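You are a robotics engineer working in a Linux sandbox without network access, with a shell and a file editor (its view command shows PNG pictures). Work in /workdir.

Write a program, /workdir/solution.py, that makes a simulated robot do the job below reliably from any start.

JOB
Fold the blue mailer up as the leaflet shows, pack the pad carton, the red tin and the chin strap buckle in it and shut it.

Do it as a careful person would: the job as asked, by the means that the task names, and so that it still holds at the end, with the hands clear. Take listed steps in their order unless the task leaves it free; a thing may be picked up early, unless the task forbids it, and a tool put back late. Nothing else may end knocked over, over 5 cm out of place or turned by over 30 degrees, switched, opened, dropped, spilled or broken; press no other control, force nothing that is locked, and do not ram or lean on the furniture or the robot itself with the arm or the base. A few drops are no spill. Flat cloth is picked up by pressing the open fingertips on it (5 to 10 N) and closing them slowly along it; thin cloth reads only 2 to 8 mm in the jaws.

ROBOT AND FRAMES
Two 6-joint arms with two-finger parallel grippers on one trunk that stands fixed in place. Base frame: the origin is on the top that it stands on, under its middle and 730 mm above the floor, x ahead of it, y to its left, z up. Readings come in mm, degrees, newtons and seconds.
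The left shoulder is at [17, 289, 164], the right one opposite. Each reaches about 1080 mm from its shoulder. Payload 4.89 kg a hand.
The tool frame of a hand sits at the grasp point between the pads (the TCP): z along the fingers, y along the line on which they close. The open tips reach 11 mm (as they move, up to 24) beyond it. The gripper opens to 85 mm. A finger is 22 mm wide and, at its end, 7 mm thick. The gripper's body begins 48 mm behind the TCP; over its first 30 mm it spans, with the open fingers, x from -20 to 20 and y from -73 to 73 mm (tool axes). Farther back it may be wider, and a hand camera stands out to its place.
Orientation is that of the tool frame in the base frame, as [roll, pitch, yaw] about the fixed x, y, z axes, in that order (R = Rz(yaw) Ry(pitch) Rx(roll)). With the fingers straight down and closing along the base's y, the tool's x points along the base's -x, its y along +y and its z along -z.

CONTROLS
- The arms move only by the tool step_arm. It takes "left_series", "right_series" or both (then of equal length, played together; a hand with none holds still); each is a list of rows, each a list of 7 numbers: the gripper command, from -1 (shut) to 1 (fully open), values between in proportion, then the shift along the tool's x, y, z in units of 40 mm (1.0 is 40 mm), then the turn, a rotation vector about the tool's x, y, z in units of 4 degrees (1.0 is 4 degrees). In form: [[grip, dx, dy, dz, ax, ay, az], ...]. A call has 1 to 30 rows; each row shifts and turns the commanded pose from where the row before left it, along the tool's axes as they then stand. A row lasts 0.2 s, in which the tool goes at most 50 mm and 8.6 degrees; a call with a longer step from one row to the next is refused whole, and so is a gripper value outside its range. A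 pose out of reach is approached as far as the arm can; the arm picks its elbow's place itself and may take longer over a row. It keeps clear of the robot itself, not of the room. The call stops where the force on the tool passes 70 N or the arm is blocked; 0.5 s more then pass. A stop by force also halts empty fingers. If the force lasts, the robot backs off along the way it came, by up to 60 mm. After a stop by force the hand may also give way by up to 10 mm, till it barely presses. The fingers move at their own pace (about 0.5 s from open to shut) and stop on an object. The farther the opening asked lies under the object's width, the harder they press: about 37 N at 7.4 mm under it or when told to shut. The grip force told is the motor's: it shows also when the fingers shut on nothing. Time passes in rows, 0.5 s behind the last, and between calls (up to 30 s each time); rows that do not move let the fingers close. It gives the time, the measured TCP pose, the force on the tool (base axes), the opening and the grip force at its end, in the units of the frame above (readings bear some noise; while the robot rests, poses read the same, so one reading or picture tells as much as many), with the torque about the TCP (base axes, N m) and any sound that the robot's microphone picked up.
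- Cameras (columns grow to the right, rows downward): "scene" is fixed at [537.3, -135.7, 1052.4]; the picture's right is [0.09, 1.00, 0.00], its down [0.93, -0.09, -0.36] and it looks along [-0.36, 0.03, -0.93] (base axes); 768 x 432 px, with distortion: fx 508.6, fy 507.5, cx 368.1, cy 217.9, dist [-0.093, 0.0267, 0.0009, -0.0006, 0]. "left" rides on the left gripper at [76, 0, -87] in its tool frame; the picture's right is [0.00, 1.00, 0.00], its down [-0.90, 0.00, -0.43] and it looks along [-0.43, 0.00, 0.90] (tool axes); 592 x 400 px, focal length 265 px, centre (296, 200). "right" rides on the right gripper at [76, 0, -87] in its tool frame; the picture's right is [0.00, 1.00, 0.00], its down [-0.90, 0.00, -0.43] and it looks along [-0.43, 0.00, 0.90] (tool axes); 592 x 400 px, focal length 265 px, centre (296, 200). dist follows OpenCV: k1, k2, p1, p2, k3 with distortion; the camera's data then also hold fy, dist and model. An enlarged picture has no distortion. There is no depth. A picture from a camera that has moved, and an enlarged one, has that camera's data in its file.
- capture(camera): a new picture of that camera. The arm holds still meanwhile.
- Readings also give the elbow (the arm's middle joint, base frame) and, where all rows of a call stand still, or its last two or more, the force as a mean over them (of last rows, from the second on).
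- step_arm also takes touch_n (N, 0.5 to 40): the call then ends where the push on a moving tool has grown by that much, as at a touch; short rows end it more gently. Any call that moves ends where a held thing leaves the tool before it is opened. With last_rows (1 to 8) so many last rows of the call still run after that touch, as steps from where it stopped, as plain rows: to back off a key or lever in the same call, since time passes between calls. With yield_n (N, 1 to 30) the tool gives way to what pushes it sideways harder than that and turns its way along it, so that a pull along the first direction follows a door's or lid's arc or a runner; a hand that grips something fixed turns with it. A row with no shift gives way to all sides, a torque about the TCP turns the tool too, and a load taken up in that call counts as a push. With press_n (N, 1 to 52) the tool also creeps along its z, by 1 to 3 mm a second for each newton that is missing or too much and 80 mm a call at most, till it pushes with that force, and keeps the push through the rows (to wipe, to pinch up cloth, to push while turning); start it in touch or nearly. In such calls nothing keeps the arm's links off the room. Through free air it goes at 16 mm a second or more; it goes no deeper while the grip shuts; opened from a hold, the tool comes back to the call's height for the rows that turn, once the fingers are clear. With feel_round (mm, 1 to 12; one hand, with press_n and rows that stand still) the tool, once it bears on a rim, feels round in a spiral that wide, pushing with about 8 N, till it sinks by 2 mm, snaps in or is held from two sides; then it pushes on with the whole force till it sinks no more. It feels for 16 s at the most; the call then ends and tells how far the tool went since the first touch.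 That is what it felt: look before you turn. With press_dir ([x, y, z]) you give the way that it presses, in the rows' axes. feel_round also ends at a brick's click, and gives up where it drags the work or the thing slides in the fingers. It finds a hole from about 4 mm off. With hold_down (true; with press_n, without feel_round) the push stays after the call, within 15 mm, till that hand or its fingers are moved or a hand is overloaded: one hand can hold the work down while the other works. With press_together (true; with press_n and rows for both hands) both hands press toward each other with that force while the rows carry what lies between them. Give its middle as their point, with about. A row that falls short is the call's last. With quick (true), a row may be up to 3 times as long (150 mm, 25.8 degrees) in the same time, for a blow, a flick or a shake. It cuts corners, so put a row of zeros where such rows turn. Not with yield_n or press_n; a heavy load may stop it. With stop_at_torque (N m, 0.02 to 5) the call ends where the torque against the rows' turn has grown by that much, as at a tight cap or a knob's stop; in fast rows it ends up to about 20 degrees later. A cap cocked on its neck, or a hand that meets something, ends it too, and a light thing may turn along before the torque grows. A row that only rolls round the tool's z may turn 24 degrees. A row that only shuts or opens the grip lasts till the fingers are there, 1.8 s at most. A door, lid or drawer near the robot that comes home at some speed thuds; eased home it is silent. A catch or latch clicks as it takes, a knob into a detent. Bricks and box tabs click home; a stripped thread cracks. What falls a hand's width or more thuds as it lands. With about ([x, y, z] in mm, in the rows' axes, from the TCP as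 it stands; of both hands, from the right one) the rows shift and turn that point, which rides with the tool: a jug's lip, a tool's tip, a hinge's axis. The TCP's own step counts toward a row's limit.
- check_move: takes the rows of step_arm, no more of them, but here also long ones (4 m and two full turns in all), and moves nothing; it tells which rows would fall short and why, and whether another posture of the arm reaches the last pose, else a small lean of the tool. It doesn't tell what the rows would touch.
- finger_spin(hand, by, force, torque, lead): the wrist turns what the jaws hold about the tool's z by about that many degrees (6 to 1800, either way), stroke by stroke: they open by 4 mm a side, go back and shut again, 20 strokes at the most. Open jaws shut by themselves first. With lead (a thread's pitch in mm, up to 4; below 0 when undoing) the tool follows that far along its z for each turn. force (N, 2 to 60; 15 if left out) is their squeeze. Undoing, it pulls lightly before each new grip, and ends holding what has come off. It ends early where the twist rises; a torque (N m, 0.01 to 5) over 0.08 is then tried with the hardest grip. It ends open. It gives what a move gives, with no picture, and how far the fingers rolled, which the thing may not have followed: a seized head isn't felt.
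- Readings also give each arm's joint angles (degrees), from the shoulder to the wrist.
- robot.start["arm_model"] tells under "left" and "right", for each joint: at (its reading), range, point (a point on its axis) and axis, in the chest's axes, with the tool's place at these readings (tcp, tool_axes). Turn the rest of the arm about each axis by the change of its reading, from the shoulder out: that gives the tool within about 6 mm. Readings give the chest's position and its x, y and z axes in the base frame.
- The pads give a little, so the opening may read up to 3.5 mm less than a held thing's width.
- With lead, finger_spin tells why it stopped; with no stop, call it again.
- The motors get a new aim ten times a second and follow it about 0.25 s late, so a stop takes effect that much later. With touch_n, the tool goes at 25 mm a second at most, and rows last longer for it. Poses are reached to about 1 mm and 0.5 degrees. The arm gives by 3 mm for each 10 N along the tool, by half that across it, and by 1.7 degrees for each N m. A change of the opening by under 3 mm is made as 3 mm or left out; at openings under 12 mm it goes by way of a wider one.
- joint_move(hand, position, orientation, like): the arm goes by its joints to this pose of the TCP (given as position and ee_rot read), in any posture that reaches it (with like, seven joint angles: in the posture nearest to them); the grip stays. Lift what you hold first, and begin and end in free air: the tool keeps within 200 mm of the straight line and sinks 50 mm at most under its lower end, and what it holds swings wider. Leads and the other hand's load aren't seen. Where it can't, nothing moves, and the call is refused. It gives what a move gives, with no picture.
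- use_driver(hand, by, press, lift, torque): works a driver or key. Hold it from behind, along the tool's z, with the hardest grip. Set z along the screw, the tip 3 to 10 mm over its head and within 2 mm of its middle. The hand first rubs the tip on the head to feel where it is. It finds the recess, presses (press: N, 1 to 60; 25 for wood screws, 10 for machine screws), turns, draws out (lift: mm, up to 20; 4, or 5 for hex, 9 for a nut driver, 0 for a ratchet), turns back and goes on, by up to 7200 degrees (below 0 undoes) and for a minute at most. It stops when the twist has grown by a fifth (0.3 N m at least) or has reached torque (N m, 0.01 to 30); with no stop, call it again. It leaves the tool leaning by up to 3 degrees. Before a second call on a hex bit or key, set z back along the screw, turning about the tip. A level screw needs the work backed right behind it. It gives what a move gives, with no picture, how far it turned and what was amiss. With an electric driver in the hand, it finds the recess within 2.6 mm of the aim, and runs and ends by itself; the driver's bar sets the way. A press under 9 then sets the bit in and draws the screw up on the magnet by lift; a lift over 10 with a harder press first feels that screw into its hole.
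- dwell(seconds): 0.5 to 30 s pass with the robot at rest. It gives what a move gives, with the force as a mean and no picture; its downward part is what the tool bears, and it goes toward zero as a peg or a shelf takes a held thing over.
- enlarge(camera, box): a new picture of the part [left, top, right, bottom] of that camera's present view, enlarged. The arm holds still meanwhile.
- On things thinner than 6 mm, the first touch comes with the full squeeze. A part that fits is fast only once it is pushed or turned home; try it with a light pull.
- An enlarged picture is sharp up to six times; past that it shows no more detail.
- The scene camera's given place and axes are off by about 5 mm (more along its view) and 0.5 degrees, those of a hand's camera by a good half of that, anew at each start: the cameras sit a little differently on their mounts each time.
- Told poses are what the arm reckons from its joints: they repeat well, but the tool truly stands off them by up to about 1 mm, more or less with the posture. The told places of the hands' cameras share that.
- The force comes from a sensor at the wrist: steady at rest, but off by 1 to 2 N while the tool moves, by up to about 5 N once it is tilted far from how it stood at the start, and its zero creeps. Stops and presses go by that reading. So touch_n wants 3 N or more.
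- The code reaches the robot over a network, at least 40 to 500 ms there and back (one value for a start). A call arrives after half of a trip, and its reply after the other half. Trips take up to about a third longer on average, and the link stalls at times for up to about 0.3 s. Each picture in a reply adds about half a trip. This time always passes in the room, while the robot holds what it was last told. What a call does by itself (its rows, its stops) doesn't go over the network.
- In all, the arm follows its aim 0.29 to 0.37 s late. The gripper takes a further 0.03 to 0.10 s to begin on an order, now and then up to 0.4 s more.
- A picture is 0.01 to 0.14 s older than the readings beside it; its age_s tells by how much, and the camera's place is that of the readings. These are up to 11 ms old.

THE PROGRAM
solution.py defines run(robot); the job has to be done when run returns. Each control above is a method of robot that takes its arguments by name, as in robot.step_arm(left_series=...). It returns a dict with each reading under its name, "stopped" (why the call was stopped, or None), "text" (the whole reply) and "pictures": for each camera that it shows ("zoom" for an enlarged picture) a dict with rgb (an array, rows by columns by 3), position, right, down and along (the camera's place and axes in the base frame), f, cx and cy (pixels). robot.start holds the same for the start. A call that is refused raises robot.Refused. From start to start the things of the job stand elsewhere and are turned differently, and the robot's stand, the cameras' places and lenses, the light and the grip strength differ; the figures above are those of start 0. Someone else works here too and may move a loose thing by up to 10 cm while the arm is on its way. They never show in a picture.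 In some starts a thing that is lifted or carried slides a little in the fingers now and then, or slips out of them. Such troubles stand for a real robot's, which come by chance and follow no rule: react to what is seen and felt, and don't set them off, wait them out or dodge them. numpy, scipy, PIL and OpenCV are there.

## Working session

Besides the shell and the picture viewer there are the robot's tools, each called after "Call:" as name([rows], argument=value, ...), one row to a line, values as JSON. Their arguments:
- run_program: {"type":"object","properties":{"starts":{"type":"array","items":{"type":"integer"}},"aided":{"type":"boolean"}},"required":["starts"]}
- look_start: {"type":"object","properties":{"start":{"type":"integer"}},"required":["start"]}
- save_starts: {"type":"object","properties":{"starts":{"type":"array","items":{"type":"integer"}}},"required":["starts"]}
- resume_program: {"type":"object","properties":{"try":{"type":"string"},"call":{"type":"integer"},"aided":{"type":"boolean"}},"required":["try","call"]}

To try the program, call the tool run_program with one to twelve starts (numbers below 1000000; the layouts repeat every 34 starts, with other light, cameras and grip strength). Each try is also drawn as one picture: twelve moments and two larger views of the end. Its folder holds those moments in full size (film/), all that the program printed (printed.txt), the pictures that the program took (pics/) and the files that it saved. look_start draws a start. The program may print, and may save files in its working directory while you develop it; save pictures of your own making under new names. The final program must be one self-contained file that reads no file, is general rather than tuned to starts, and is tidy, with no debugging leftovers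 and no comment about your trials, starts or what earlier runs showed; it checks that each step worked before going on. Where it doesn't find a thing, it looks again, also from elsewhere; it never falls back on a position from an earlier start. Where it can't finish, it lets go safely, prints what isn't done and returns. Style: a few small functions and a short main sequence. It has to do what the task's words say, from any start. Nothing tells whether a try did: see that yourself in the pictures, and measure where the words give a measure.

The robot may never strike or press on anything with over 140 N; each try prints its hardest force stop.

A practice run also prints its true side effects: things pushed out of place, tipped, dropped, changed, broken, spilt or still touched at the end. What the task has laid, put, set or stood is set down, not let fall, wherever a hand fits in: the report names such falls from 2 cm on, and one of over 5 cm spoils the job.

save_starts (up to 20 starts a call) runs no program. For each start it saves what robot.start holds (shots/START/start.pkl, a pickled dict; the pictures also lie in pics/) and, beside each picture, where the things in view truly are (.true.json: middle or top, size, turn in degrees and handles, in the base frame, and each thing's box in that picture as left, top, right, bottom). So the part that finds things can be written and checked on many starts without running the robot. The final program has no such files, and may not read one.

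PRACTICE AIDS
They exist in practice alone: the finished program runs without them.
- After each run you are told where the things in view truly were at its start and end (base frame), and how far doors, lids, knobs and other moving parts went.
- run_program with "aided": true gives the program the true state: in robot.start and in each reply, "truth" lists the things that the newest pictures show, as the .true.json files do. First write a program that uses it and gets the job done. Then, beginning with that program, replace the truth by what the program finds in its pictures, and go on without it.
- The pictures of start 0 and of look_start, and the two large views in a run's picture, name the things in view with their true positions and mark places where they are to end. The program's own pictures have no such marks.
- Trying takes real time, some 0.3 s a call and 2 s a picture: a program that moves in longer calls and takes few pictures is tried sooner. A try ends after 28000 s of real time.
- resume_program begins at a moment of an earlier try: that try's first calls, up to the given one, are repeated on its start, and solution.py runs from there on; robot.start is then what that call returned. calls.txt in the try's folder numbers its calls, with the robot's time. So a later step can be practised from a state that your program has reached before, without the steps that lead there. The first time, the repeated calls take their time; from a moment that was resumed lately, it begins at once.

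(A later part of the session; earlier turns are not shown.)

Call:
run_program(starts=[103,105,109,110,114,116,118,121,122,129,131,132])

```text
start 103: the program ran to its end; ended at 1010 s after 431 calls; force stops 0; side effects: none; picture: runs/059_start103/film.png
truly, at the start (base frame, mm): blue mailer middle [194.0, -32.0, 2.0], turned 75.0 degrees; pad carton middle [13.0, -264.0, 9.0], turned -53.0 degrees; blue mailer inside top [191.0, -31.0, 3.0], turned 75.0 degrees; red tin middle [192.0, 347.0, 9.0], turned 174.0 degrees; chin strap buckle middle [277.0, 378.0, 8.0], turned 140.0 degrees; vice screw bar middle [380.0, 528.0, 216.0], turned to -0.0 degrees (shut 0.0, open 200.0); vice jaw middle [380.0, 603.0, 240.0], slid to -0.0 (shut 0.0, open 80.0); sanding block middle [710.0, 728.0, 185.0], turned -6.0 degrees; blue mailer front wall middle [279.0, -55.0, 2.0], turned to 0.0 degrees (shut 90.0, open 0.0); left finishing bench drawer middle [671.0, 796.0, 48.0], slid to 0.0 (shut 0.0, open 415.0); blue mailer right front ear middle [308.0, 56.0, 2.0], turned to -0.0 degrees (shut 90.0, open 0.0); blue mailer left front ear middle [248.0, -166.0, 2.0], turned to -0.0 degrees (shut 90.0, open 0.0)
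truly, at the end (base frame, mm): blue mailer middle [260.0, -51.0, 2.0], turned -76.0 degrees; pad carton middle [270.0, -104.0, 12.0], turned 15.0 degrees; blue mailer inside top [264.0, -50.0, 3.0], turned -76.0 degrees; red tin middle [268.0, 8.0, 12.0], turned -53.0 degrees; chin strap buckle middle [248.0, -41.0, 11.0], turned 15.0 degrees; vice screw bar middle [380.0, 528.0, 216.0], turned to -0.0 degrees (shut 0.0, open 200.0); blue mailer right wall top middle [282.0, -138.0, 65.0], turned to 86.9 degrees (shut 90.0, open 0.0); vice jaw middle [380.0, 603.0, 240.0], slid to -0.0 (shut 0.0, open 80.0); blue mailer right outer wall middle [283.0, -142.0, 33.0], turned to 89.6 degrees (shut 90.0, open 0.0); blue mailer right lid wing middle [281.0, -130.0, 39.0], turned to 89.5 degrees (shut 90.0, open 0.0); blue mailer right inner wall middle [281.0, -135.0, 34.0], turned to 92.5 degrees (shut 90.0, open 0.0); blue mailer right front ear middle [251.0, -146.0, 32.0], turned to 89.5 degrees (shut 90.0, open 0.0); blue mailer lid middle [261.0, -51.0, 62.0], turned to 91.4 degrees (shut 90.0, open 0.0); blue mailer back wall middle [314.0, -37.0, 33.0], turned to 91.0 degrees (shut 90.0, open 0.0); blue mailer left wall top middle [238.0, 37.0, 65.0], turned to 89.1 degrees (shut 90.0, open 0.0); blue mailer tuck flap middle [208.0, -64.0, 32.0], turned to 88.2 degrees (shut 90.0, open 0.0)
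truly, parts that move: vice screw bar turns from 0 (shut) to 200 (open) degrees: -0 at the start, -0 to -0 on the way, -0 at the end; vice jaw slides from 0 (shut) to 80 (open) mm: -0 at the start, -0 to -0 on the way, -0 at the end; blue mailer front wall turns from 90 (shut) to 0 (open) degrees: 0 at the start, 0 to 146.8 on the way, 89.3 at the end; left finishing bench drawer slides from 0 (shut) to 415 (open) mm: 0 at the start, 0 to 0 on the way, 0 at the end; blue mailer right front ear turns from 90 (shut) to 0 (open) degrees: -0 at the start, -27.9 to 144.9 on the way, 89.5 at the end; blue mailer left front ear turns from 90 (shut) to 0 (open) degrees: -0 at the start, -27.9 to 144.6 on the way, 89.5 at the end; blue mailer right inner wall turns from 90 (shut) to 0 (open) degrees: 0 at the start, 0 to 109.6 on the way, 92.5 at the end; blue mailer right wall top turns from 90 (shut) to 0 (open) degrees: 0 at the start, 0 to 99 on the way, 86.9 at the end
The mailer is folded, packed and shut.

start 105: the program ran to its end; ended at 943 s after 400 calls; force stops 0; side effects: none; picture: runs/059_start105/film.png
truly, at the start (base frame, mm): blue mailer middle [253.0, -30.0, 2.0], turned 91.0 degrees; pad carton middle [-5.0, -256.0, 9.0], turned 95.0 degrees; blue mailer inside top [249.0, -30.0, 3.0], turned 91.0 degrees; red tin middle [170.0, 230.0, 9.0], turned -98.0 degrees; chin strap buckle middle [241.0, 331.0, 8.0], turned -136.0 degrees; vice screw bar middle [380.0, 528.0, 216.0], turned to -0.0 degrees (shut 0.0, open 200.0); sanding block middle [710.0, 728.0, 185.0], turned -6.0 degrees; vice jaw middle [380.0, 603.0, 240.0], slid to -0.0 (shut 0.0, open 80.0); blue mailer left front ear middle [342.0, -143.0, 2.0],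 turned to -0.0 degrees (shut 90.0, open 0.0); left finishing bench drawer middle [671.0, 796.0, 48.0], slid to 0.0 (shut 0.0, open 415.0); blue mailer front wall middle [341.0, -28.0, 2.0], turned to -0.0 degrees (shut 90.0, open 0.0); blue mailer left outer wall middle [256.0, -155.0, 2.0], turned to -0.0 degrees (shut 90.0, open 0.0); blue mailer left wall top middle [257.0, -190.0, 2.0], turned to 0.0 degrees (shut 90.0, open 0.0); blue mailer left inner wall middle [258.0, -224.0, 2.0], turned to 0.0 degrees (shut 90.0, open 0.0)
truly, at the end (base frame, mm): blue mailer middle [263.0, -52.0, 2.0], turned -76.0 degrees; pad carton middle [276.0, -101.0, 12.0], turned -164.0 degrees; blue mailer inside top [267.0, -51.0, 3.0], turned -76.0 degrees; red tin middle [268.0, 10.0, 12.0], turned -154.0 degrees; chin strap buckle middle [250.0, -43.0, 11.0], turned 16.0 degrees; vice screw bar middle [380.0, 528.0, 216.0], turned to -0.0 degrees (shut 0.0, open 200.0); blue mailer right wall top middle [285.0, -140.0, 65.0], turned to 91.0 degrees (shut 90.0, open 0.0); vice jaw middle [380.0, 603.0, 240.0], slid to -0.0 (shut 0.0, open 80.0); blue mailer right outer wall middle [286.0, -143.0, 33.0], turned to 89.6 degrees (shut 90.0, open 0.0); blue mailer right lid wing middle [284.0, -131.0, 39.0], turned to 91.5 degrees (shut 90.0, open 0.0); blue mailer right inner wall middle [284.0, -136.0, 33.0], turned to 88.4 degrees (shut 90.0, open 0.0); blue mailer right front ear middle [254.0, -147.0, 32.0], turned to 89.5 degrees (shut 90.0, open 0.0); blue mailer lid middle [264.0, -52.0, 62.0], turned to 91.4 degrees (shut 90.0, open 0.0); blue mailer back wall middle [318.0, -39.0, 33.0], turned to 90.9 degrees (shut 90.0, open 0.0); blue mailer left wall top middle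 [242.0, 35.0, 65.0], turned to 86.8 degrees (shut 90.0, open 0.0); blue mailer tuck flap middle [211.0, -65.0, 32.0], turned to 88.2 degrees (shut 90.0, open 0.0)
truly, parts that move: vice screw bar turns from 0 (shut) to 200 (open) degrees: -0 at the start, -0 to -0 on the way, -0 at the end; vice jaw slides from 0 (shut) to 80 (open) mm: -0 at the start, -0 to -0 on the way, -0 at the end; blue mailer left front ear turns from 90 (shut) to 0 (open) degrees: -0 at the start, -25.9 to 143.7 on the way, 89.5 at the end; left finishing bench drawer slides from 0 (shut) to 415 (open) mm: 0 at the start, 0 to 0 on the way, 0 at the end; blue mailer front wall turns from 90 (shut) to 0 (open) degrees: -0 at the start, -0 to 145.8 on the way, 89.2 at the end; blue mailer left outer wall turns from 90 (shut) to 0 (open) degrees: -0 at the start, -0 to 90.4 on the way, 89.6 at the end; blue mailer left wall top turns from 90 (shut) to 0 (open) degrees: 0 at the start, -0.7 to 99.5 on the way, 86.8 at the end; blue mailer left inner wall turns from 90 (shut) to 0 (open) degrees: 0 at the start, 0 to 110.4 on the way, 92.5 at the end
The mailer is folded, packed and shut.

start 109: the program ran to its end; ended at 1010 s after 407 calls; force stops 0; side effects: none; picture: runs/059_start109/film.png
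truly, at the start (base frame, mm): blue mailer middle [163.0, -19.0, 2.0], turned 77.0 degrees; pad carton middle [116.0, -305.0, 9.0], turned 159.0 degrees; blue mailer inside top [159.0, -18.0, 3.0], turned 77.0 degrees; red tin middle [106.0, 224.0, 9.0], turned 50.0 degrees; chin strap buckle middle [332.0, 166.0, 8.0], turned 38.0 degrees; vice screw bar middle [380.0, 528.0, 216.0], turned to -0.0 degrees (shut 0.0, open 200.0); vice jaw middle [380.0, 602.0, 240.0], slid to -0.0 (shut 0.0, open 80.0); blue mailer right front ear middle [274.0, 73.0, 2.0], turned to -0.0 degrees (shut 90.0, open 0.0); blue mailer left front ear middle [220.0, -150.0, 2.0], turned to -0.0 degrees (shut 90.0, open 0.0)
truly, at the end (base frame, mm): blue mailer middle [262.0, -51.0, 2.0], turned -76.0 degrees; pad carton middle [273.0, -104.0, 12.0], turned 15.0 degrees; blue mailer inside top [266.0, -50.0, 3.0], turned -76.0 degrees; red tin middle [269.0, 7.0, 12.0], turned -17.0 degrees; chin strap buckle middle [252.0, -42.0, 11.0], turned 14.0 degrees; blue mailer right wall top middle [284.0, -138.0, 65.0], turned to 88.2 degrees (shut 90.0, open 0.0); vice jaw middle [380.0, 602.0, 240.0], slid to -0.0 (shut 0.0, open 80.0); blue mailer right outer wall middle [285.0, -142.0, 33.0], turned to 89.6 degrees (shut 90.0, open 0.0); blue mailer right lid wing middle [283.0, -130.0, 39.0], turned to 90.9 degrees (shut 90.0, open 0.0); blue mailer right inner wall middle [283.0, -135.0, 34.0], turned to 91.1 degrees (shut 90.0, open 0.0); blue mailer right front ear middle [253.0, -146.0, 32.0], turned to 89.5 degrees (shut 90.0, open 0.0); blue mailer lid middle [262.0, -51.0, 62.0], turned to 91.4 degrees (shut 90.0, open 0.0); blue mailer back wall middle [316.0, -37.0, 33.0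], turned to 90.9 degrees (shut 90.0, open 0.0); blue mailer left wall top middle [240.0, 37.0, 65.0], turned to 88.2 degrees (shut 90.0, open 0.0); blue mailer tuck flap middle [210.0, -64.0, 32.0], turned to 88.1 degrees (shut 90.0, open 0.0); blue mailer front wall middle [207.0, -65.0, 33.0], turned to 89.4 degrees (shut 90.0, open 0.0)
truly, parts that move: vice screw bar turns from 0 (shut) to 200 (open) degrees: -0 at the start, -0 to -0 on the way, -0 at the end; vice jaw slides from 0 (shut) to 80 (open) mm: -0 at the start, -0 to -0 on the way, -0 at the end; blue mailer right front ear turns from 90 (shut) to 0 (open) degrees: -0 at the start, -26.8 to 145.3 on the way, 89.5 at the end; blue mailer left front ear turns from 90 (shut) to 0 (open) degrees: -0 at the start, -26.8 to 143.7 on the way, 89.5 at the end; blue mailer right inner wall turns from 90 (shut) to 0 (open) degrees: 0 at the start, 0 to 109.7 on the way, 91.1 at the end; blue mailer right wall top turns from 90 (shut) to 0 (open) degrees: 0 at the start, 0 to 98.9 on the way, 88.2 at the end; blue mailer right outer wall turns from 90 (shut) to 0 (open) degrees: -0 at the start, -0 to 90.4 on the way, 89.6 at the end; blue mailer right back ear turns from 90 (shut) to 0 (open) degrees: 0 at the start, -44.3 to 145.5 on the way, 89.5 at the end
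The mailer is folded, packed and shut.

start 110: the program ran to its end; ended at 995 s after 430 calls; force stops 0; side effects: none; picture: runs/059_start110/film.png
truly, at the start (base frame, mm): blue mailer middle [234.0, -94.0, 2.0], turned 53.0 degrees; pad carton middle [316.0, -286.0, 9.0], turned 25.0 degrees; blue mailer inside top [231.0, -92.0, 3.0], turned 53.0 degrees; red tin middle [160.0, 318.0, 9.0], turned 46.0 degrees; chin strap buckle middle [163.0, 222.0, 8.0], turned -164.0 degrees; vice screw bar middle [430.0, 478.0, 216.0], turned to -0.0 degrees (shut 0.0, open 200.0); vice jaw middle [430.0, 552.0, 240.0], slid to -0.0 (shut 0.0, open 80.0)
truly, at the end (base frame, mm): blue mailer middle [309.0, -50.0, 2.0], turned -76.0 degrees; pad carton middle [321.0, -101.0, 12.0], turned -163.0 degrees; blue mailer inside top [312.0, -49.0, 3.0], turned -76.0 degrees; red tin middle [324.0, 9.0, 12.0], turned -128.0 degrees; chin strap buckle middle [300.0, -41.0, 11.0], turned 13.0 degrees; vice screw bar middle [430.0, 478.0, 216.0], turned to -0.0 degrees (shut 0.0, open 200.0); vice jaw middle [430.0, 552.0, 240.0], slid to -0.0 (shut 0.0, open 80.0); blue mailer right wall top middle [331.0, -138.0, 65.0], turned to 88.4 degrees (shut 90.0, open 0.0); blue mailer right outer wall middle [331.0, -141.0, 33.0], turned to 89.6 degrees (shut 90.0, open 0.0); blue mailer right lid wing middle [330.0, -130.0, 39.0], turned to 90.0 degrees (shut 90.0, open 0.0); blue mailer right inner wall middle [330.0, -134.0, 34.0], turned to 90.9 degrees (shut 90.0, open 0.0); blue mailer right front ear middle [300.0, -145.0, 32.0], turned to 89.5 degrees (shut 90.0, open 0.0); blue mailer lid middle [309.0, -50.0, 62.0], turned to 91.4 degrees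 (shut 90.0, open 0.0); blue mailer back wall middle [363.0, -37.0, 33.0], turned to 90.9 degrees (shut 90.0, open 0.0); blue mailer left wall top middle [286.0, 37.0, 65.0], turned to 87.7 degrees (shut 90.0, open 0.0); blue mailer tuck flap middle [256.0, -63.0, 32.0], turned to 88.1 degrees (shut 90.0, open 0.0)
truly, parts that move: vice screw bar turns from 0 (shut) to 200 (open) degrees: -0 at the start, -0 to -0 on the way, -0 at the end; vice jaw slides from 0 (shut) to 80 (open) mm: -0 at the start, -0 to -0 on the way, -0 at the end; blue mailer right inner wall turns from 90 (shut) to 0 (open) degrees: 0 at the start, 0 to 109.6 on the way, 90.9 at the end; blue mailer front wall turns from 90 (shut) to 0 (open) degrees: 0 at the start, 0 to 146.9 on the way, 89.4 at the end; blue mailer left front ear turns from 90 (shut) to 0 (open) degrees: -0 at the start, -27.9 to 144.9 on the way, 89.5 at the end; blue mailer right wall top turns from 90 (shut) to 0 (open) degrees: 0 at the start, 0 to 97.3 on the way, 88.4 at the end; blue mailer right back ear turns from 90 (shut) to 0 (open) degrees: 0 at the start, -43.4 to 143.3 on the way, 89.5 at the end; blue mailer right outer wall turns from 90 (shut) to 0 (open) degrees: -0 at the start, -0 to 90.4 on the way, 89.6 at the end
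The mailer is folded, packed and shut.

start 114: the program ran to its end; ended at 935 s after 405 calls; force stops 0; side effects: none; picture: runs/059_start114/film.png
truly, at the start (base frame, mm): blue mailer middle [210.0, 54.0, 2.0], turned 118.0 degrees; pad carton middle [127.0, -238.0, 9.0], turned -128.0 degrees; blue mailer inside top [207.0, 52.0, 3.0], turned 118.0 degrees; red tin middle [213.0, 283.0, 9.0], turned 141.0 degrees; vice jaw middle [380.0, 552.0, 240.0], slid to -0.0 (shut 0.0, open 80.0); vice screw bar middle [380.0, 478.0, 216.0], turned to -0.0 degrees (shut 0.0, open 200.0); blue mailer left front ear middle [340.0, -8.0, 2.0], turned to -0.0 degrees (shut 90.0, open 0.0); sanding block middle [710.0, 678.0, 185.0], turned -6.0 degrees; blue mailer front wall middle [288.0, 95.0, 2.0], turned to 0.0 degrees (shut 90.0, open 0.0); blue mailer left wall top middle [284.0, -88.0, 2.0], turned to 0.0 degrees (shut 90.0, open 0.0); blue mailer left outer wall middle [268.0, -57.0, 2.0], turned to -0.0 degrees (shut 90.0, open 0.0); blue mailer left inner wall middle [300.0, -118.0, 2.0], turned to 0.0 degrees (shut 90.0, open 0.0); masking tape middle [615.0, 838.0, 183.0], turned -90.0 degrees; left finishing bench drawer middle [671.0, 746.0, 48.0], slid to 0.0 (shut 0.0, open 415.0); blue mailer right front ear middle [234.0, 196.0, 2.0], turned to -0.0 degrees (shut 90.0, open 0.0); blue mailer left back ear middle [187.0, -88.0, 2.0], turned to 0.0 degrees (shut 90.0, open 0.0)
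truly, at the end (base frame, mm): blue mailer middle [260.0, -51.0, 2.0], turned -76.0 degrees; pad carton middle [269.0, -104.0, 12.0], turned 14.0 degrees; blue mailer inside top [264.0, -50.0, 3.0], turned -76.0 degrees; red tin middle [270.0, 7.0, 12.0], turned -47.0 degrees; chin strap buckle middle [251.0, -43.0, 11.0], turned -166.0 degrees; vice screw bar middle [380.0, 478.0, 216.0], turned to -0.0 degrees (shut 0.0, open 200.0); blue mailer right wall top middle [282.0, -139.0, 65.0], turned to 84.0 degrees (shut 90.0, open 0.0); blue mailer right outer wall middle [282.0, -142.0, 33.0], turned to 89.6 degrees (shut 90.0, open 0.0); blue mailer right lid wing middle [281.0, -130.0, 39.0], turned to 91.0 degrees (shut 90.0, open 0.0); blue mailer right inner wall middle [281.0, -135.0, 34.0], turned to 95.3 degrees (shut 90.0, open 0.0); blue mailer right front ear middle [251.0, -146.0, 32.0], turned to 89.5 degrees (shut 90.0, open 0.0); blue mailer lid middle [261.0, -51.0, 62.0], turned to 91.4 degrees (shut 90.0, open 0.0); blue mailer back wall middle [315.0, -38.0, 33.0], turned to 90.9 degrees (shut 90.0, open 0.0); blue mailer left wall top middle [239.0, 37.0, 65.0], turned to 88.9 degrees (shut 90.0, open 0.0); blue mailer tuck flap middle [208.0, -64.0, 32.0], turned to 88.2 degrees (shut 90.0, open 0.0); blue mailer front wall middle [205.0, -65.0, 33.0], turned to 89.2 degrees (shut 90.0, open 0.0)
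truly, parts that move: vice jaw slides from 0 (shut) to 80 (open) mm: -0 at the start, -0 to -0 on the way, -0 at the end; vice screw bar turns from 0 (shut) to 200 (open) degrees: -0 at the start, -0 to -0 on the way, -0 at the end; blue mailer left front ear turns from 90 (shut) to 0 (open) degrees: -0 at the start, -24 to 144.3 on the way, 89.5 at the end; blue mailer front wall turns from 90 (shut) to 0 (open) degrees: 0 at the start, 0 to 145.1 on the way, 89.2 at the end; blue mailer left wall top turns from 90 (shut) to 0 (open) degrees: 0 at the start, -0.8 to 99.6 on the way, 88.9 at the end; blue mailer left outer wall turns from 90 (shut) to 0 (open) degrees: -0 at the start, -0 to 90.4 on the way, 89.6 at the end; blue mailer left inner wall turns from 90 (shut) to 0 (open) degrees: 0 at the start, 0 to 106.3 on the way, 90.5 at the end; left finishing bench drawer slides from 0 (shut) to 415 (open) mm: 0 at the start, 0 to 0 on the way, 0 at the end
The mailer is folded, packed and shut.

start 116: the program ran to its end; ended at 1035 s after 399 calls; force stops 0; side effects: none; picture: runs/059_start116/film.png
truly, at the start (base frame, mm): blue mailer middle [246.0, 5.0, 2.0], turned 107.0 degrees; pad carton middle [108.0, -284.0, 9.0], turned 113.0 degrees; blue mailer inside top [242.0, 4.0, 3.0], turned 107.0 degrees; red tin middle [41.0, 171.0, 9.0], turned -130.0 degrees; chin strap buckle middle [230.0, 281.0, 8.0], turned 147.0 degrees; vice screw bar middle [430.0, 478.0, 216.0], turned to -0.0 degrees (shut 0.0, open 200.0); vice jaw middle [430.0, 552.0, 240.0], slid to -0.0 (shut 0.0, open 80.0); blue mailer left front ear middle [363.0, -79.0, 2.0], turned to -0.0 degrees (shut 90.0, open 0.0); blue mailer left inner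 wall middle [304.0, -180.0, 2.0], turned to 0.0 degrees (shut 90.0, open 0.0); blue mailer left wall top middle [294.0, -147.0, 2.0], turned to 0.0 degrees (shut 90.0, open 0.0); blue mailer front wall middle [330.0, 31.0, 2.0], turned to 0.0 degrees (shut 90.0, open 0.0); blue mailer left outer wall middle [283.0, -114.0, 2.0], turned to -0.0 degrees (shut 90.0, open 0.0); sanding block middle [760.0, 678.0, 185.0], turned -6.0 degrees; blue mailer right front ear middle [295.0, 141.0, 2.0], turned to -0.0 degrees (shut 90.0, open 0.0); blue mailer left back ear middle [198.0, -130.0, 2.0], turned to 0.0 degrees (shut 90.0, open 0.0)
truly, at the end (base frame, mm): blue mailer middle [309.0, -49.0, 2.0], turned -76.0 degrees; pad carton middle [322.0, -99.0, 12.0], turned 18.0 degrees; blue mailer inside top [312.0, -48.0, 3.0], turned -76.0 degrees; red tin middle [315.0, 9.0, 12.0], turned 103.0 degrees; chin strap buckle middle [297.0, -40.0, 11.0], turned 15.0 degrees; vice screw bar middle [430.0, 478.0, 216.0], turned to -0.0 degrees (shut 0.0, open 200.0); vice jaw middle [430.0, 552.0, 240.0], slid to -0.0 (shut 0.0, open 80.0); blue mailer right wall top middle [330.0, -137.0, 65.0], turned to 84.3 degrees (shut 90.0, open 0.0); blue mailer right outer wall middle [331.0, -140.0, 33.0], turned to 89.6 degrees (shut 90.0, open 0.0); blue mailer right lid wing middle [329.0, -128.0, 39.0], turned to 89.8 degrees (shut 90.0, open 0.0); blue mailer right inner wall middle [329.0, -133.0, 34.0], turned to 95.0 degrees (shut 90.0, open 0.0); blue mailer right front ear middle [299.0, -144.0, 32.0], turned to 89.5 degrees (shut 90.0, open 0.0); blue mailer lid middle [309.0, -49.0, 62.0], turned to 91.4 degrees (shut 90.0, open 0.0); blue mailer left wall top middle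 [287.0, 39.0, 65.0], turned to 87.2 degrees (shut 90.0, open 0.0); blue mailer back wall middle [363.0, -36.0, 33.0], turned to 90.9 degrees (shut 90.0, open 0.0); blue mailer left outer wall middle [286.0, 42.0, 33.0], turned to 89.6 degrees (shut 90.0, open 0.0)
truly, parts that move: vice screw bar turns from 0 (shut) to 200 (open) degrees: -0 at the start, -0 to -0 on the way, -0 at the end; vice jaw slides from 0 (shut) to 80 (open) mm: -0 at the start, -0 to -0 on the way, -0 at the end; blue mailer left front ear turns from 90 (shut) to 0 (open) degrees: -0 at the start, -24.6 to 144.1 on the way, 89.5 at the end; blue mailer left inner wall turns from 90 (shut) to 0 (open) degrees: 0 at the start, 0 to 108.3 on the way, 92.1 at the end; blue mailer left wall top turns from 90 (shut) to 0 (open) degrees: 0 at the start, -0.8 to 99.4 on the way, 87.2 at the end; blue mailer front wall turns from 90 (shut) to 0 (open) degrees: 0 at the start, 0 to 145.4 on the way, 89.4 at the end; blue mailer left outer wall turns from 90 (shut) to 0 (open) degrees: -0 at the start, -0 to 90.4 on the way, 89.6 at the end; blue mailer right front ear turns from 90 (shut) to 0 (open) degrees: -0 at the start, -24.6 to 143.5 on the way, 89.5 at the end
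The mailer is folded, packed and shut.

start 118: the program ran to its end; ended at 1116 s after 469 calls; force stops 0; side effects: none; picture: runs/059_start118/film.png
truly, at the start (base frame, mm): blue mailer middle [265.0, -80.0, 2.0], turned 99.0 degrees; pad carton middle [193.0, -385.0, 9.0], turned -26.0 degrees; blue mailer inside top [261.0, -81.0, 3.0], turned 99.0 degrees; red tin middle [280.0, 229.0, 9.0], turned -5.0 degrees; chin strap buckle middle [89.0, 91.0, 8.0], turned -135.0 degrees; blue mailer right front ear middle [332.0, 48.0, 2.0], turned to -0.0 degrees (shut 90.0, open 0.0); blue mailer front wall middle [352.0, -66.0, 2.0], turned to 0.0 degrees (shut 90.0, open 0.0); blue mailer right inner wall middle [234.0, 112.0, 2.0], turned to 0.0 degrees (shut 90.0, open 0.0); blue mailer right wall top middle [240.0, 78.0, 2.0], turned to 0.0 degrees (shut 90.0, open 0.0); blue mailer right outer wall middle [245.0, 44.0, 2.0], turned to -0.0 degrees (shut 90.0, open 0.0)
truly, at the end (base frame, mm): blue mailer middle [308.0, -52.0, 2.0], turned -76.0 degrees; pad carton middle [317.0, -105.0, 12.0], turned 18.0 degrees; blue mailer inside top [312.0, -51.0, 3.0], turned -76.0 degrees; red tin middle [316.0, 10.0, 12.0], turned 165.0 degrees; chin strap buckle middle [295.0, -44.0, 11.0], turned -165.0 degrees; blue mailer right wall top middle [330.0, -139.0, 65.0], turned to 89.1 degrees (shut 90.0, open 0.0); blue mailer right outer wall middle [331.0, -143.0, 33.0], turned to 89.6 degrees (shut 90.0, open 0.0); blue mailer right lid wing middle [329.0, -131.0, 39.0], turned to 90.7 degrees (shut 90.0, open 0.0); blue mailer right inner wall middle [329.0, -136.0, 34.0], turned to 90.2 degrees (shut 90.0, open 0.0);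 blue mailer right front ear middle [299.0, -147.0, 32.0], turned to 89.5 degrees (shut 90.0, open 0.0); blue mailer lid middle [309.0, -52.0, 62.0], turned to 91.4 degrees (shut 90.0, open 0.0); blue mailer back wall middle [362.0, -38.0, 33.0], turned to 90.9 degrees (shut 90.0, open 0.0); blue mailer left wall top middle [286.0, 36.0, 65.0], turned to 88.3 degrees (shut 90.0, open 0.0); blue mailer tuck flap middle [256.0, -65.0, 32.0], turned to 88.1 degrees (shut 90.0, open 0.0); blue mailer front wall middle [253.0, -66.0, 33.0], turned to 89.3 degrees (shut 90.0, open 0.0); blue mailer left outer wall middle [285.0, 39.0, 33.0], turned to 89.6 degrees (shut 90.0, open 0.0)
truly, parts that move: blue mailer right front ear turns from 90 (shut) to 0 (open) degrees: -0 at the start, -25.9 to 145.4 on the way, 89.5 at the end; blue mailer front wall turns from 90 (shut) to 0 (open) degrees: 0 at the start, 0 to 145.8 on the way, 89.3 at the end; blue mailer right inner wall turns from 90 (shut) to 0 (open) degrees: 0 at the start, 0 to 110.2 on the way, 90.2 at the end; blue mailer right wall top turns from 90 (shut) to 0 (open) degrees: 0 at the start, 0 to 98.7 on the way, 89.1 at the end; blue mailer right outer wall turns from 90 (shut) to 0 (open) degrees: -0 at the start, -0 to 90.4 on the way, 89.6 at the end; blue mailer left front ear turns from 90 (shut) to 0 (open) degrees: -0 at the start, -25.9 to 144.9 on the way, 89.5 at the end; blue mailer left inner wall turns from 90 (shut) to 0 (open) degrees: 0 at the start, 0 to 109.2 on the way, 91.1 at the end; blue mailer left wall top turns from 90 (shut) to 0 (open) degrees: 0 at the start, -0.6 to 99.5 on the way, 88.3 at the end
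The mailer is folded, packed and shut.

start 121: the program ran to its end; ended at 1008 s after 420 calls; force stops 0; side effects: none; picture: runs/059_start121/film.png
truly, at the start (base frame, mm): blue mailer middle [235.0, 5.0, 2.0], turned 86.0 degrees; pad carton middle [194.0, -347.0, 9.0], turned 107.0 degrees; blue mailer inside top [231.0, 5.0, 3.0], turned 86.0 degrees; red tin middle [348.0, 203.0, 9.0], turned 27.0 degrees; chin strap buckle middle [209.0, 327.0, 8.0], turned -52.0 degrees; vice screw bar middle [430.0, 478.0, 216.0], turned to -0.0 degrees (shut 0.0, open 200.0); vice jaw middle [430.0, 552.0, 240.0], slid to -0.0 (shut 0.0, open 80.0); sanding block middle [760.0, 678.0, 185.0], turned -6.0 degrees; blue mailer left front ear middle [314.0, -116.0, 2.0], turned to -0.0 degrees (shut 90.0, open 0.0); blue mailer front wall middle [322.0, -1.0, 2.0], turned to 0.0 degrees (shut 90.0, open 0.0)
truly, at the end (base frame, mm): blue mailer middle [309.0, -51.0, 2.0], turned -76.0 degrees; pad carton middle [320.0, -101.0, 12.0], turned -162.0 degrees; blue mailer inside top [313.0, -50.0, 3.0], turned -76.0 degrees; red tin middle [315.0, 9.0, 12.0], turned 145.0 degrees; chin strap buckle middle [296.0, -42.0, 11.0], turned -165.0 degrees; vice screw bar middle [430.0, 478.0, 216.0], turned to -0.0 degrees (shut 0.0, open 200.0); vice jaw middle [430.0, 552.0, 240.0], slid to -0.0 (shut 0.0, open 80.0); blue mailer right wall top middle [331.0, -138.0, 65.0], turned to 86.9 degrees (shut 90.0, open 0.0); blue mailer right outer wall middle [331.0, -141.0, 33.0], turned to 89.6 degrees (shut 90.0, open 0.0); blue mailer right lid wing middle [330.0, -129.0, 39.0], turned to 91.5 degrees (shut 90.0, open 0.0); blue mailer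 right inner wall middle [330.0, -134.0, 34.0], turned to 92.5 degrees (shut 90.0, open 0.0); blue mailer right front ear middle [300.0, -146.0, 32.0], turned to 89.5 degrees (shut 90.0, open 0.0); blue mailer lid middle [309.0, -51.0, 62.0], turned to 91.4 degrees (shut 90.0, open 0.0); blue mailer back wall middle [363.0, -37.0, 33.0], turned to 90.9 degrees (shut 90.0, open 0.0); blue mailer left wall top middle [287.0, 37.0, 65.0], turned to 88.0 degrees (shut 90.0, open 0.0); blue mailer tuck flap middle [257.0, -64.0, 32.0], turned to 88.1 degrees (shut 90.0, open 0.0)
truly, parts that move: vice screw bar turns from 0 (shut) to 200 (open) degrees: -0 at the start, -0 to -0 on the way, -0 at the end; vice jaw slides from 0 (shut) to 80 (open) mm: -0 at the start, -0 to -0 on the way, -0 at the end; blue mailer left front ear turns from 90 (shut) to 0 (open) degrees: -0 at the start, -24.5 to 145.2 on the way, 89.5 at the end; blue mailer front wall turns from 90 (shut) to 0 (open) degrees: 0 at the start, 0 to 145.3 on the way, 89.3 at the end; blue mailer right front ear turns from 90 (shut) to 0 (open) degrees: -0 at the start, -24.5 to 146.7 on the way, 89.5 at the end; blue mailer right inner wall turns from 90 (shut) to 0 (open) degrees: 0 at the start, 0 to 110.4 on the way, 92.5 at the end; blue mailer right wall top turns from 90 (shut) to 0 (open) degrees: 0 at the start, 0 to 98.7 on the way, 86.9 at the end; blue mailer right outer wall turns from 90 (shut) to 0 (open) degrees: -0 at the start, -0 to 90.4 on the way, 89.6 at the end
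The mailer is folded, packed and shut.

start 122: the program ran to its end; ended at 1000 s after 417 calls; force stops 0; side effects: none; picture: runs/059_start122/film.png
truly, at the start (base frame, mm): blue mailer middle [248.0, -29.0, 2.0], turned 102.0 degrees; pad carton middle [223.0, -367.0, 9.0], turned 79.0 degrees; blue mailer inside top [244.0, -30.0, 3.0], turned 102.0 degrees; red tin middle [248.0, 305.0, 9.0], turned 160.0 degrees; chin strap buckle middle [303.0, 212.0, 8.0], turned -124.0 degrees; vice screw bar middle [380.0, 528.0, 216.0], turned to -0.0 degrees (shut 0.0, open 200.0); vice jaw middle [380.0, 602.0, 240.0], slid to -0.0 (shut 0.0, open 80.0); blue mailer left front ear middle [357.0, -123.0, 2.0], turned to -0.0 degrees (shut 90.0, open 0.0); blue mailer left inner wall middle [289.0, -219.0, 2.0], turned to 0.0 degrees (shut 90.0, open 0.0); blue mailer left wall top middle [282.0, -186.0, 2.0], turned to 0.0 degrees (shut 90.0, open 0.0)
truly, at the end (base frame, mm): blue mailer middle [263.0, -51.0, 2.0], turned -76.0 degrees; pad carton middle [279.0, -101.0, 12.0], turned -162.0 degrees; blue mailer inside top [267.0, -50.0, 3.0], turned -76.0 degrees; red tin middle [271.0, 8.0, 12.0], turned 74.0 degrees; chin strap buckle middle [252.0, -42.0, 11.0], turned -164.0 degrees; blue mailer right wall top middle [284.0, -139.0, 65.0], turned to 88.0 degrees (shut 90.0, open 0.0); vice jaw middle [380.0, 602.0, 240.0], slid to -0.0 (shut 0.0, open 80.0); blue mailer right outer wall middle [285.0, -142.0, 33.0], turned to 89.6 degrees (shut 90.0, open 0.0); blue mailer right lid wing middle [283.0, -130.0, 39.0], turned to 90.6 degrees (shut 90.0, open 0.0); blue mailer right inner wall middle [283.0, -135.0, 34.0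], turned to 91.3 degrees (shut 90.0, open 0.0); blue mailer right front ear middle [253.0, -146.0, 32.0], turned to 89.5 degrees (shut 90.0, open 0.0); blue mailer lid middle [263.0, -51.0, 62.0], turned to 91.4 degrees (shut 90.0, open 0.0); blue mailer back wall middle [317.0, -38.0, 33.0], turned to 90.9 degrees (shut 90.0, open 0.0); blue mailer left wall top middle [241.0, 37.0, 65.0], turned to 88.0 degrees (shut 90.0, open 0.0); blue mailer tuck flap middle [211.0, -64.0, 32.0], turned to 88.2 degrees (shut 90.0, open 0.0); blue mailer front wall middle [208.0, -65.0, 33.0], turned to 89.2 degrees (shut 90.0, open 0.0)
truly, parts that move: vice screw bar turns from 0 (shut) to 200 (open) degrees: -0 at the start, -0 to -0 on the way, -0 at the end; vice jaw slides from 0 (shut) to 80 (open) mm: -0 at the start, -0 to -0 on the way, -0 at the end; blue mailer left front ear turns from 90 (shut) to 0 (open) degrees: -0 at the start, -24.8 to 145.6 on the way, 89.5 at the end; blue mailer left inner wall turns from 90 (shut) to 0 (open) degrees: 0 at the start, 0 to 107.4 on the way, 91.3 at the end; blue mailer left wall top turns from 90 (shut) to 0 (open) degrees: 0 at the start, -0.7 to 99.5 on the way, 88 at the end; blue mailer right front ear turns from 90 (shut) to 0 (open) degrees: -0 at the start, -24.8 to 143.1 on the way, 89.5 at the end; blue mailer left outer wall turns from 90 (shut) to 0 (open) degrees: -0 at the start, -0 to 90.4 on the way, 89.6 at the end; blue mailer right wall top turns from 90 (shut) to 0 (open) degrees: 0 at the start, 0 to 99.1 on the way, 88 at the end
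The mailer is folded, packed and shut.

start 129: the program ran to its end; ended at 994 s after 437 calls; force stops 1, the hardest at 70 N; side effects: none; picture: runs/059_start129/film.png
truly, at the start (base frame, mm): blue mailer middle [246.0, -157.0, 2.0], turned 55.0 degrees; pad carton middle [273.0, -511.0, 9.0], turned -122.0 degrees; blue mailer inside top [242.0, -155.0, 3.0], turned 55.0 degrees; red tin middle [198.0, 167.0, 9.0], turned 121.0 degrees; chin strap buckle middle [104.0, 205.0, 8.0], turned -42.0 degrees; blue mailer right inner wall middle [358.0, 2.0, 2.0], turned to 0.0 degrees (shut 90.0, open 0.0); blue mailer right front ear middle [383.0, -113.0, 2.0], turned to -0.0 degrees (shut 90.0, open 0.0); blue mailer right wall top middle [338.0, -26.0, 2.0], turned to 0.0 degrees (shut 90.0, open 0.0); blue mailer right outer wall middle [318.0, -55.0, 2.0], turned to -0.0 degrees (shut 90.0, open 0.0); blue mailer left front ear middle [250.0, -301.0, 2.0], turned to -0.0 degrees (shut 90.0, open 0.0)
truly, at the end (base frame, mm): blue mailer middle [309.0, -50.0, 2.0], turned -76.0 degrees; pad carton middle [321.0, -101.0, 12.0], turned 16.0 degrees; blue mailer inside top [313.0, -49.0, 3.0], turned -76.0 degrees; red tin middle [316.0, 9.0, 12.0], turned -49.0 degrees; chin strap buckle middle [298.0, -41.0, 11.0], turned -164.0 degrees; blue mailer right wall top middle [331.0, -137.0, 65.0], turned to 86.6 degrees (shut 90.0, open 0.0); blue mailer right outer wall middle [332.0, -140.0, 33.0], turned to 89.6 degrees (shut 90.0, open 0.0); blue mailer right lid wing middle [330.0, -129.0, 39.0], turned to 89.8 degrees (shut 90.0, open 0.0); blue mailer right inner wall middle [330.0, -133.0, 34.0], turned to 92.8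 degrees (shut 90.0, open 0.0); blue mailer right front ear middle [300.0, -145.0, 32.0], turned to 89.5 degrees (shut 90.0, open 0.0); blue mailer lid middle [310.0, -49.0, 62.0], turned to 91.4 degrees (shut 90.0, open 0.0); blue mailer left wall top middle [287.0, 38.0, 65.0], turned to 88.9 degrees (shut 90.0, open 0.0); blue mailer back wall middle [363.0, -36.0, 33.0], turned to 90.9 degrees (shut 90.0, open 0.0); blue mailer tuck flap middle [257.0, -63.0, 32.0], turned to 88.1 degrees (shut 90.0, open 0.0); blue mailer front wall middle [254.0, -63.0, 33.0], turned to 89.3 degrees (shut 90.0, open 0.0); blue mailer left outer wall middle [286.0, 41.0, 33.0], turned to 89.6 degrees (shut 90.0, open 0.0)
truly, parts that move: blue mailer right inner wall turns from 90 (shut) to 0 (open) degrees: 0 at the start, 0 to 110.4 on the way, 92.8 at the end; blue mailer right front ear turns from 90 (shut) to 0 (open) degrees: -0 at the start, -27.4 to 145.2 on the way, 89.5 at the end; blue mailer right wall top turns from 90 (shut) to 0 (open) degrees: 0 at the start, 0 to 99 on the way, 86.6 at the end; blue mailer right outer wall turns from 90 (shut) to 0 (open) degrees: -0 at the start, -0 to 90.4 on the way, 89.6 at the end; blue mailer left front ear turns from 90 (shut) to 0 (open) degrees: -0 at the start, -27.4 to 145.3 on the way, 89.5 at the end; blue mailer front wall turns from 90 (shut) to 0 (open) degrees: 0 at the start, 0 to 146.3 on the way, 89.3 at the end; blue mailer right back ear turns from 90 (shut) to 0 (open) degrees: 0 at the start, -43.3 to 146.4 on the way, 89.5 at the end; blue mailer right lid wing turns from 90 (shut) to 0 (open) degrees: 0 at the start, -1.5 to 154.6 on the way, 89.8 at the end
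Interrupted: stopped in row 3 (left hand): the force on the tool passed its limit at 70 N (the readings are from after the stop); the commanded pose is now the measured one
Drawing the left hand back: stopped in row 5 (left hand): the arm was blocked (upper arm on something outside); the commanded pose is now the measured one
The mailer is folded, packed and shut.

start 131: the program ran to its end; ended at 1091 s after 426 calls; force stops 0; side effects: none; picture: runs/059_start131/film.png
truly, at the start (base frame, mm): blue mailer middle [161.0, 23.0, 2.0], turned 84.0 degrees; pad carton middle [20.0, -285.0, 9.0], turned 103.0 degrees; blue mailer inside top [157.0, 23.0, 3.0], turned 84.0 degrees; red tin middle [179.0, 269.0, 9.0], turned 63.0 degrees; chin strap buckle middle [105.0, 258.0, 8.0], turned 74.0 degrees; vice jaw middle [380.0, 602.0, 240.0], slid to -0.0 (shut 0.0, open 80.0); vice screw bar middle [380.0, 528.0, 216.0], turned to -0.0 degrees (shut 0.0, open 200.0); sanding block middle [710.0, 728.0, 185.0], turned -6.0 degrees; blue mailer front wall middle [248.0, 14.0, 2.0], turned to 0.0 degrees (shut 90.0, open 0.0); blue mailer right front ear middle [259.0, 128.0, 2.0], turned to -0.0 degrees (shut 90.0, open 0.0); blue mailer left front ear middle [236.0, -100.0, 2.0], turned to -0.0 degrees (shut 90.0, open 0.0); masking tape middle [615.0, 888.0, 183.0], turned -90.0 degrees; blue mailer right outer wall middle [174.0, 147.0, 2.0], turned to -0.0 degrees (shut 90.0, open 0.0); left finishing bench drawer middle [671.0, 796.0, 48.0], slid to 0.0 (shut 0.0, open 415.0); blue mailer right wall top middle [177.0, 182.0, 2.0], turned to 0.0 degrees (shut 90.0, open 0.0); blue mailer left outer wall middle [148.0, -102.0,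 2.0], turned to -0.0 degrees (shut 90.0, open 0.0)
truly, at the end (base frame, mm): blue mailer middle [260.0, -51.0, 2.0], turned -76.0 degrees; pad carton middle [274.0, -103.0, 12.0], turned -163.0 degrees; blue mailer inside top [264.0, -50.0, 3.0], turned -76.0 degrees; red tin middle [269.0, 9.0, 12.0], turned -127.0 degrees; chin strap buckle middle [249.0, -44.0, 11.0], turned -167.0 degrees; blue mailer right wall top middle [281.0, -139.0, 65.0], turned to 87.8 degrees (shut 90.0, open 0.0); vice jaw middle [380.0, 602.0, 240.0], slid to -0.0 (shut 0.0, open 80.0); blue mailer right outer wall middle [282.0, -142.0, 33.0], turned to 89.6 degrees (shut 90.0, open 0.0); blue mailer right lid wing middle [280.0, -130.0, 39.0], turned to 91.1 degrees (shut 90.0, open 0.0); blue mailer right inner wall middle [281.0, -135.0, 34.0], turned to 91.5 degrees (shut 90.0, open 0.0); blue mailer right front ear middle [250.0, -146.0, 32.0], turned to 89.5 degrees (shut 90.0, open 0.0); blue mailer lid middle [261.0, -51.0, 62.0], turned to 91.4 degrees (shut 90.0, open 0.0); blue mailer back wall middle [315.0, -38.0, 33.0], turned to 90.9 degrees (shut 90.0, open 0.0); blue mailer left wall top middle [239.0, 36.0, 65.0], turned to 87.7 degrees (shut 90.0, open 0.0); blue mailer tuck flap middle [208.0, -64.0, 32.0], turned to 88.2 degrees (shut 90.0, open 0.0); blue mailer front wall middle [205.0, -65.0, 33.0], turned to 89.2 degrees (shut 90.0, open 0.0)
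truly, parts that move: vice jaw slides from 0 (shut) to 80 (open) mm: -0 at the start, -0 to -0 on the way, -0 at the end; vice screw bar turns from 0 (shut) to 200 (open) degrees: -0 at the start, -0 to -0 on the way, -0 at the end; blue mailer front wall turns from 90 (shut) to 0 (open) degrees: 0 at the start, 0 to 145.4 on the way, 89.2 at the end; blue mailer right front ear turns from 90 (shut) to 0 (open) degrees: -0 at the start, -24.6 to 147.2 on the way, 89.5 at the end; blue mailer left front ear turns from 90 (shut) to 0 (open) degrees: -0 at the start, -24.6 to 144.6 on the way, 89.5 at the end; blue mailer right outer wall turns from 90 (shut) to 0 (open) degrees: -0 at the start, -0 to 90.8 on the way, 89.6 at the end; left finishing bench drawer slides from 0 (shut) to 415 (open) mm: 0 at the start, 0 to 0 on the way, 0 at the end; blue mailer right wall top turns from 90 (shut) to 0 (open) degrees: 0 at the start, 0 to 96.4 on the way, 87.8 at the end
The mailer is folded, packed and shut.

start 132: the program ran to its end; ended at 996 s after 417 calls; force stops 0; side effects: none; picture: runs/059_start132/film.png
truly, at the start (base frame, mm): blue mailer middle [173.0, 13.0, 2.0], turned 98.0 degrees; pad carton middle [11.0, -234.0, 9.0], turned -52.0 degrees; blue mailer inside top [169.0, 13.0, 3.0], turned 98.0 degrees; red tin middle [277.0, 174.0, 9.0], turned 93.0 degrees; chin strap buckle middle [227.0, 290.0, 8.0], turned -59.0 degrees; vice screw bar middle [380.0, 528.0, 216.0], turned to -0.0 degrees (shut 0.0, open 200.0); vice jaw middle [380.0, 603.0, 240.0], slid to -0.0 (shut 0.0, open 80.0); blue mailer left front ear middle [275.0, -89.0, 2.0], turned to -0.0 degrees (shut 90.0, open 0.0); left finishing bench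 drawer middle [671.0, 796.0, 48.0], slid to 0.0 (shut 0.0, open 415.0); blue mailer front wall middle [260.0, 25.0, 2.0], turned to 0.0 degrees (shut 90.0, open 0.0)
truly, at the end (base frame, mm): blue mailer middle [259.0, -52.0, 2.0], turned -76.0 degrees; pad carton middle [269.0, -105.0, 12.0], turned 15.0 degrees; blue mailer inside top [263.0, -51.0, 3.0], turned -76.0 degrees; red tin middle [264.0, 7.0, 12.0], turned 38.0 degrees; chin strap buckle middle [248.0, -43.0, 11.0], turned -165.0 degrees; vice screw bar middle [380.0, 528.0, 216.0], turned to -0.0 degrees (shut 0.0, open 200.0); blue mailer right wall top middle [280.0, -140.0, 65.0], turned to 88.8 degrees (shut 90.0, open 0.0); vice jaw middle [380.0, 603.0, 240.0], slid to -0.0 (shut 0.0, open 80.0); blue mailer right outer wall middle [281.0, -143.0, 33.0], turned to 89.6 degrees (shut 90.0, open 0.0); blue mailer right lid wing middle [279.0, -131.0, 39.0], turned to 90.9 degrees (shut 90.0, open 0.0); blue mailer right inner wall middle [280.0, -136.0, 34.0], turned to 90.6 degrees (shut 90.0, open 0.0); blue mailer right front ear middle [250.0, -147.0, 32.0], turned to 89.5 degrees (shut 90.0, open 0.0); blue mailer lid middle [260.0, -52.0, 62.0], turned to 91.3 degrees (shut 90.0, open 0.0); blue mailer back wall middle [313.0, -39.0, 33.0], turned to 91.0 degrees (shut 90.0, open 0.0); blue mailer left wall top middle [238.0, 35.0, 65.0], turned to 86.9 degrees (shut 90.0, open 0.0); blue mailer tuck flap middle [207.0, -65.0, 32.0], turned to 88.3 degrees (shut 90.0, open 0.0)
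truly, parts that move: vice screw bar turns from 0 (shut) to 200 (open) degrees: -0 at the start, -0 to -0 on the way, -0 at the end; vice jaw slides from 0 (shut) to 80 (open) mm: -0 at the start, -0 to -0 on the way, -0 at the end; blue mailer left front ear turns from 90 (shut) to 0 (open) degrees: -0 at the start, -22.8 to 144.1 on the way, 89.5 at the end; left finishing bench drawer slides from 0 (shut) to 415 (open) mm: 0 at the start, 0 to 0 on the way, 0 at the end; blue mailer front wall turns from 90 (shut) to 0 (open) degrees: 0 at the start, 0 to 144.7 on the way, 89.2 at the end; blue mailer right front ear turns from 90 (shut) to 0 (open) degrees: -0 at the start, -22.8 to 145 on the way, 89.5 at the end; blue mailer right outer wall turns from 90 (shut) to 0 (open) degrees: -0 at the start, -0 to 90.4 on the way, 89.6 at the end; blue mailer right wall top turns from 90 (shut) to 0 (open) degrees: 0 at the start, 0 to 98.8 on the way, 88.8 at the end
The mailer is folded, packed and shut.
```

```bash
cd /workdir; ls runs | tail -15; ls runs/059_start129; grep -n -i -E "block|stop|70" runs/059_start129/calls.txt | head -20; cat runs/059_start129/printed.txt | head -40
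```

```text
058_start25
058_start26
058_start58
059_start103
059_start105
059_start109
059_start110
059_start114
059_start116
059_start118
059_start121
059_start122
059_start129
059_start131
059_start132
calls.txt
film
film.png
pics
printed.txt
solution.py
70:70 154.1 s step_arm
112:112 270.8 s dwell
170:170 406.0 s step_arm
242:242 570.5 s step_arm
270:270 629.8 s step_arm
303:303 701.6 s step_arm
304:304 703.2 s step_arm
305:305 704.7 s step_arm
306:306 706.0 s step_arm
307:307 706.0 s capture
308:308 708.4 s step_arm
309:309 709.7 s step_arm
340:340 770.0 s step_arm
370:370 840.9 s step_arm
380:380 870.4 s step_arm
381:381 870.5 s capture
Interrupted: stopped in row 3 (left hand): the force on the tool passed its limit at 70 N (the readings are from after the stop); the commanded pose is now the measured one
Drawing the left hand back: stopped in row 5 (left hand): the arm was blocked (upper arm on something outside); the commanded pose is now the measured one
The mailer is folded, packed and shut.
```

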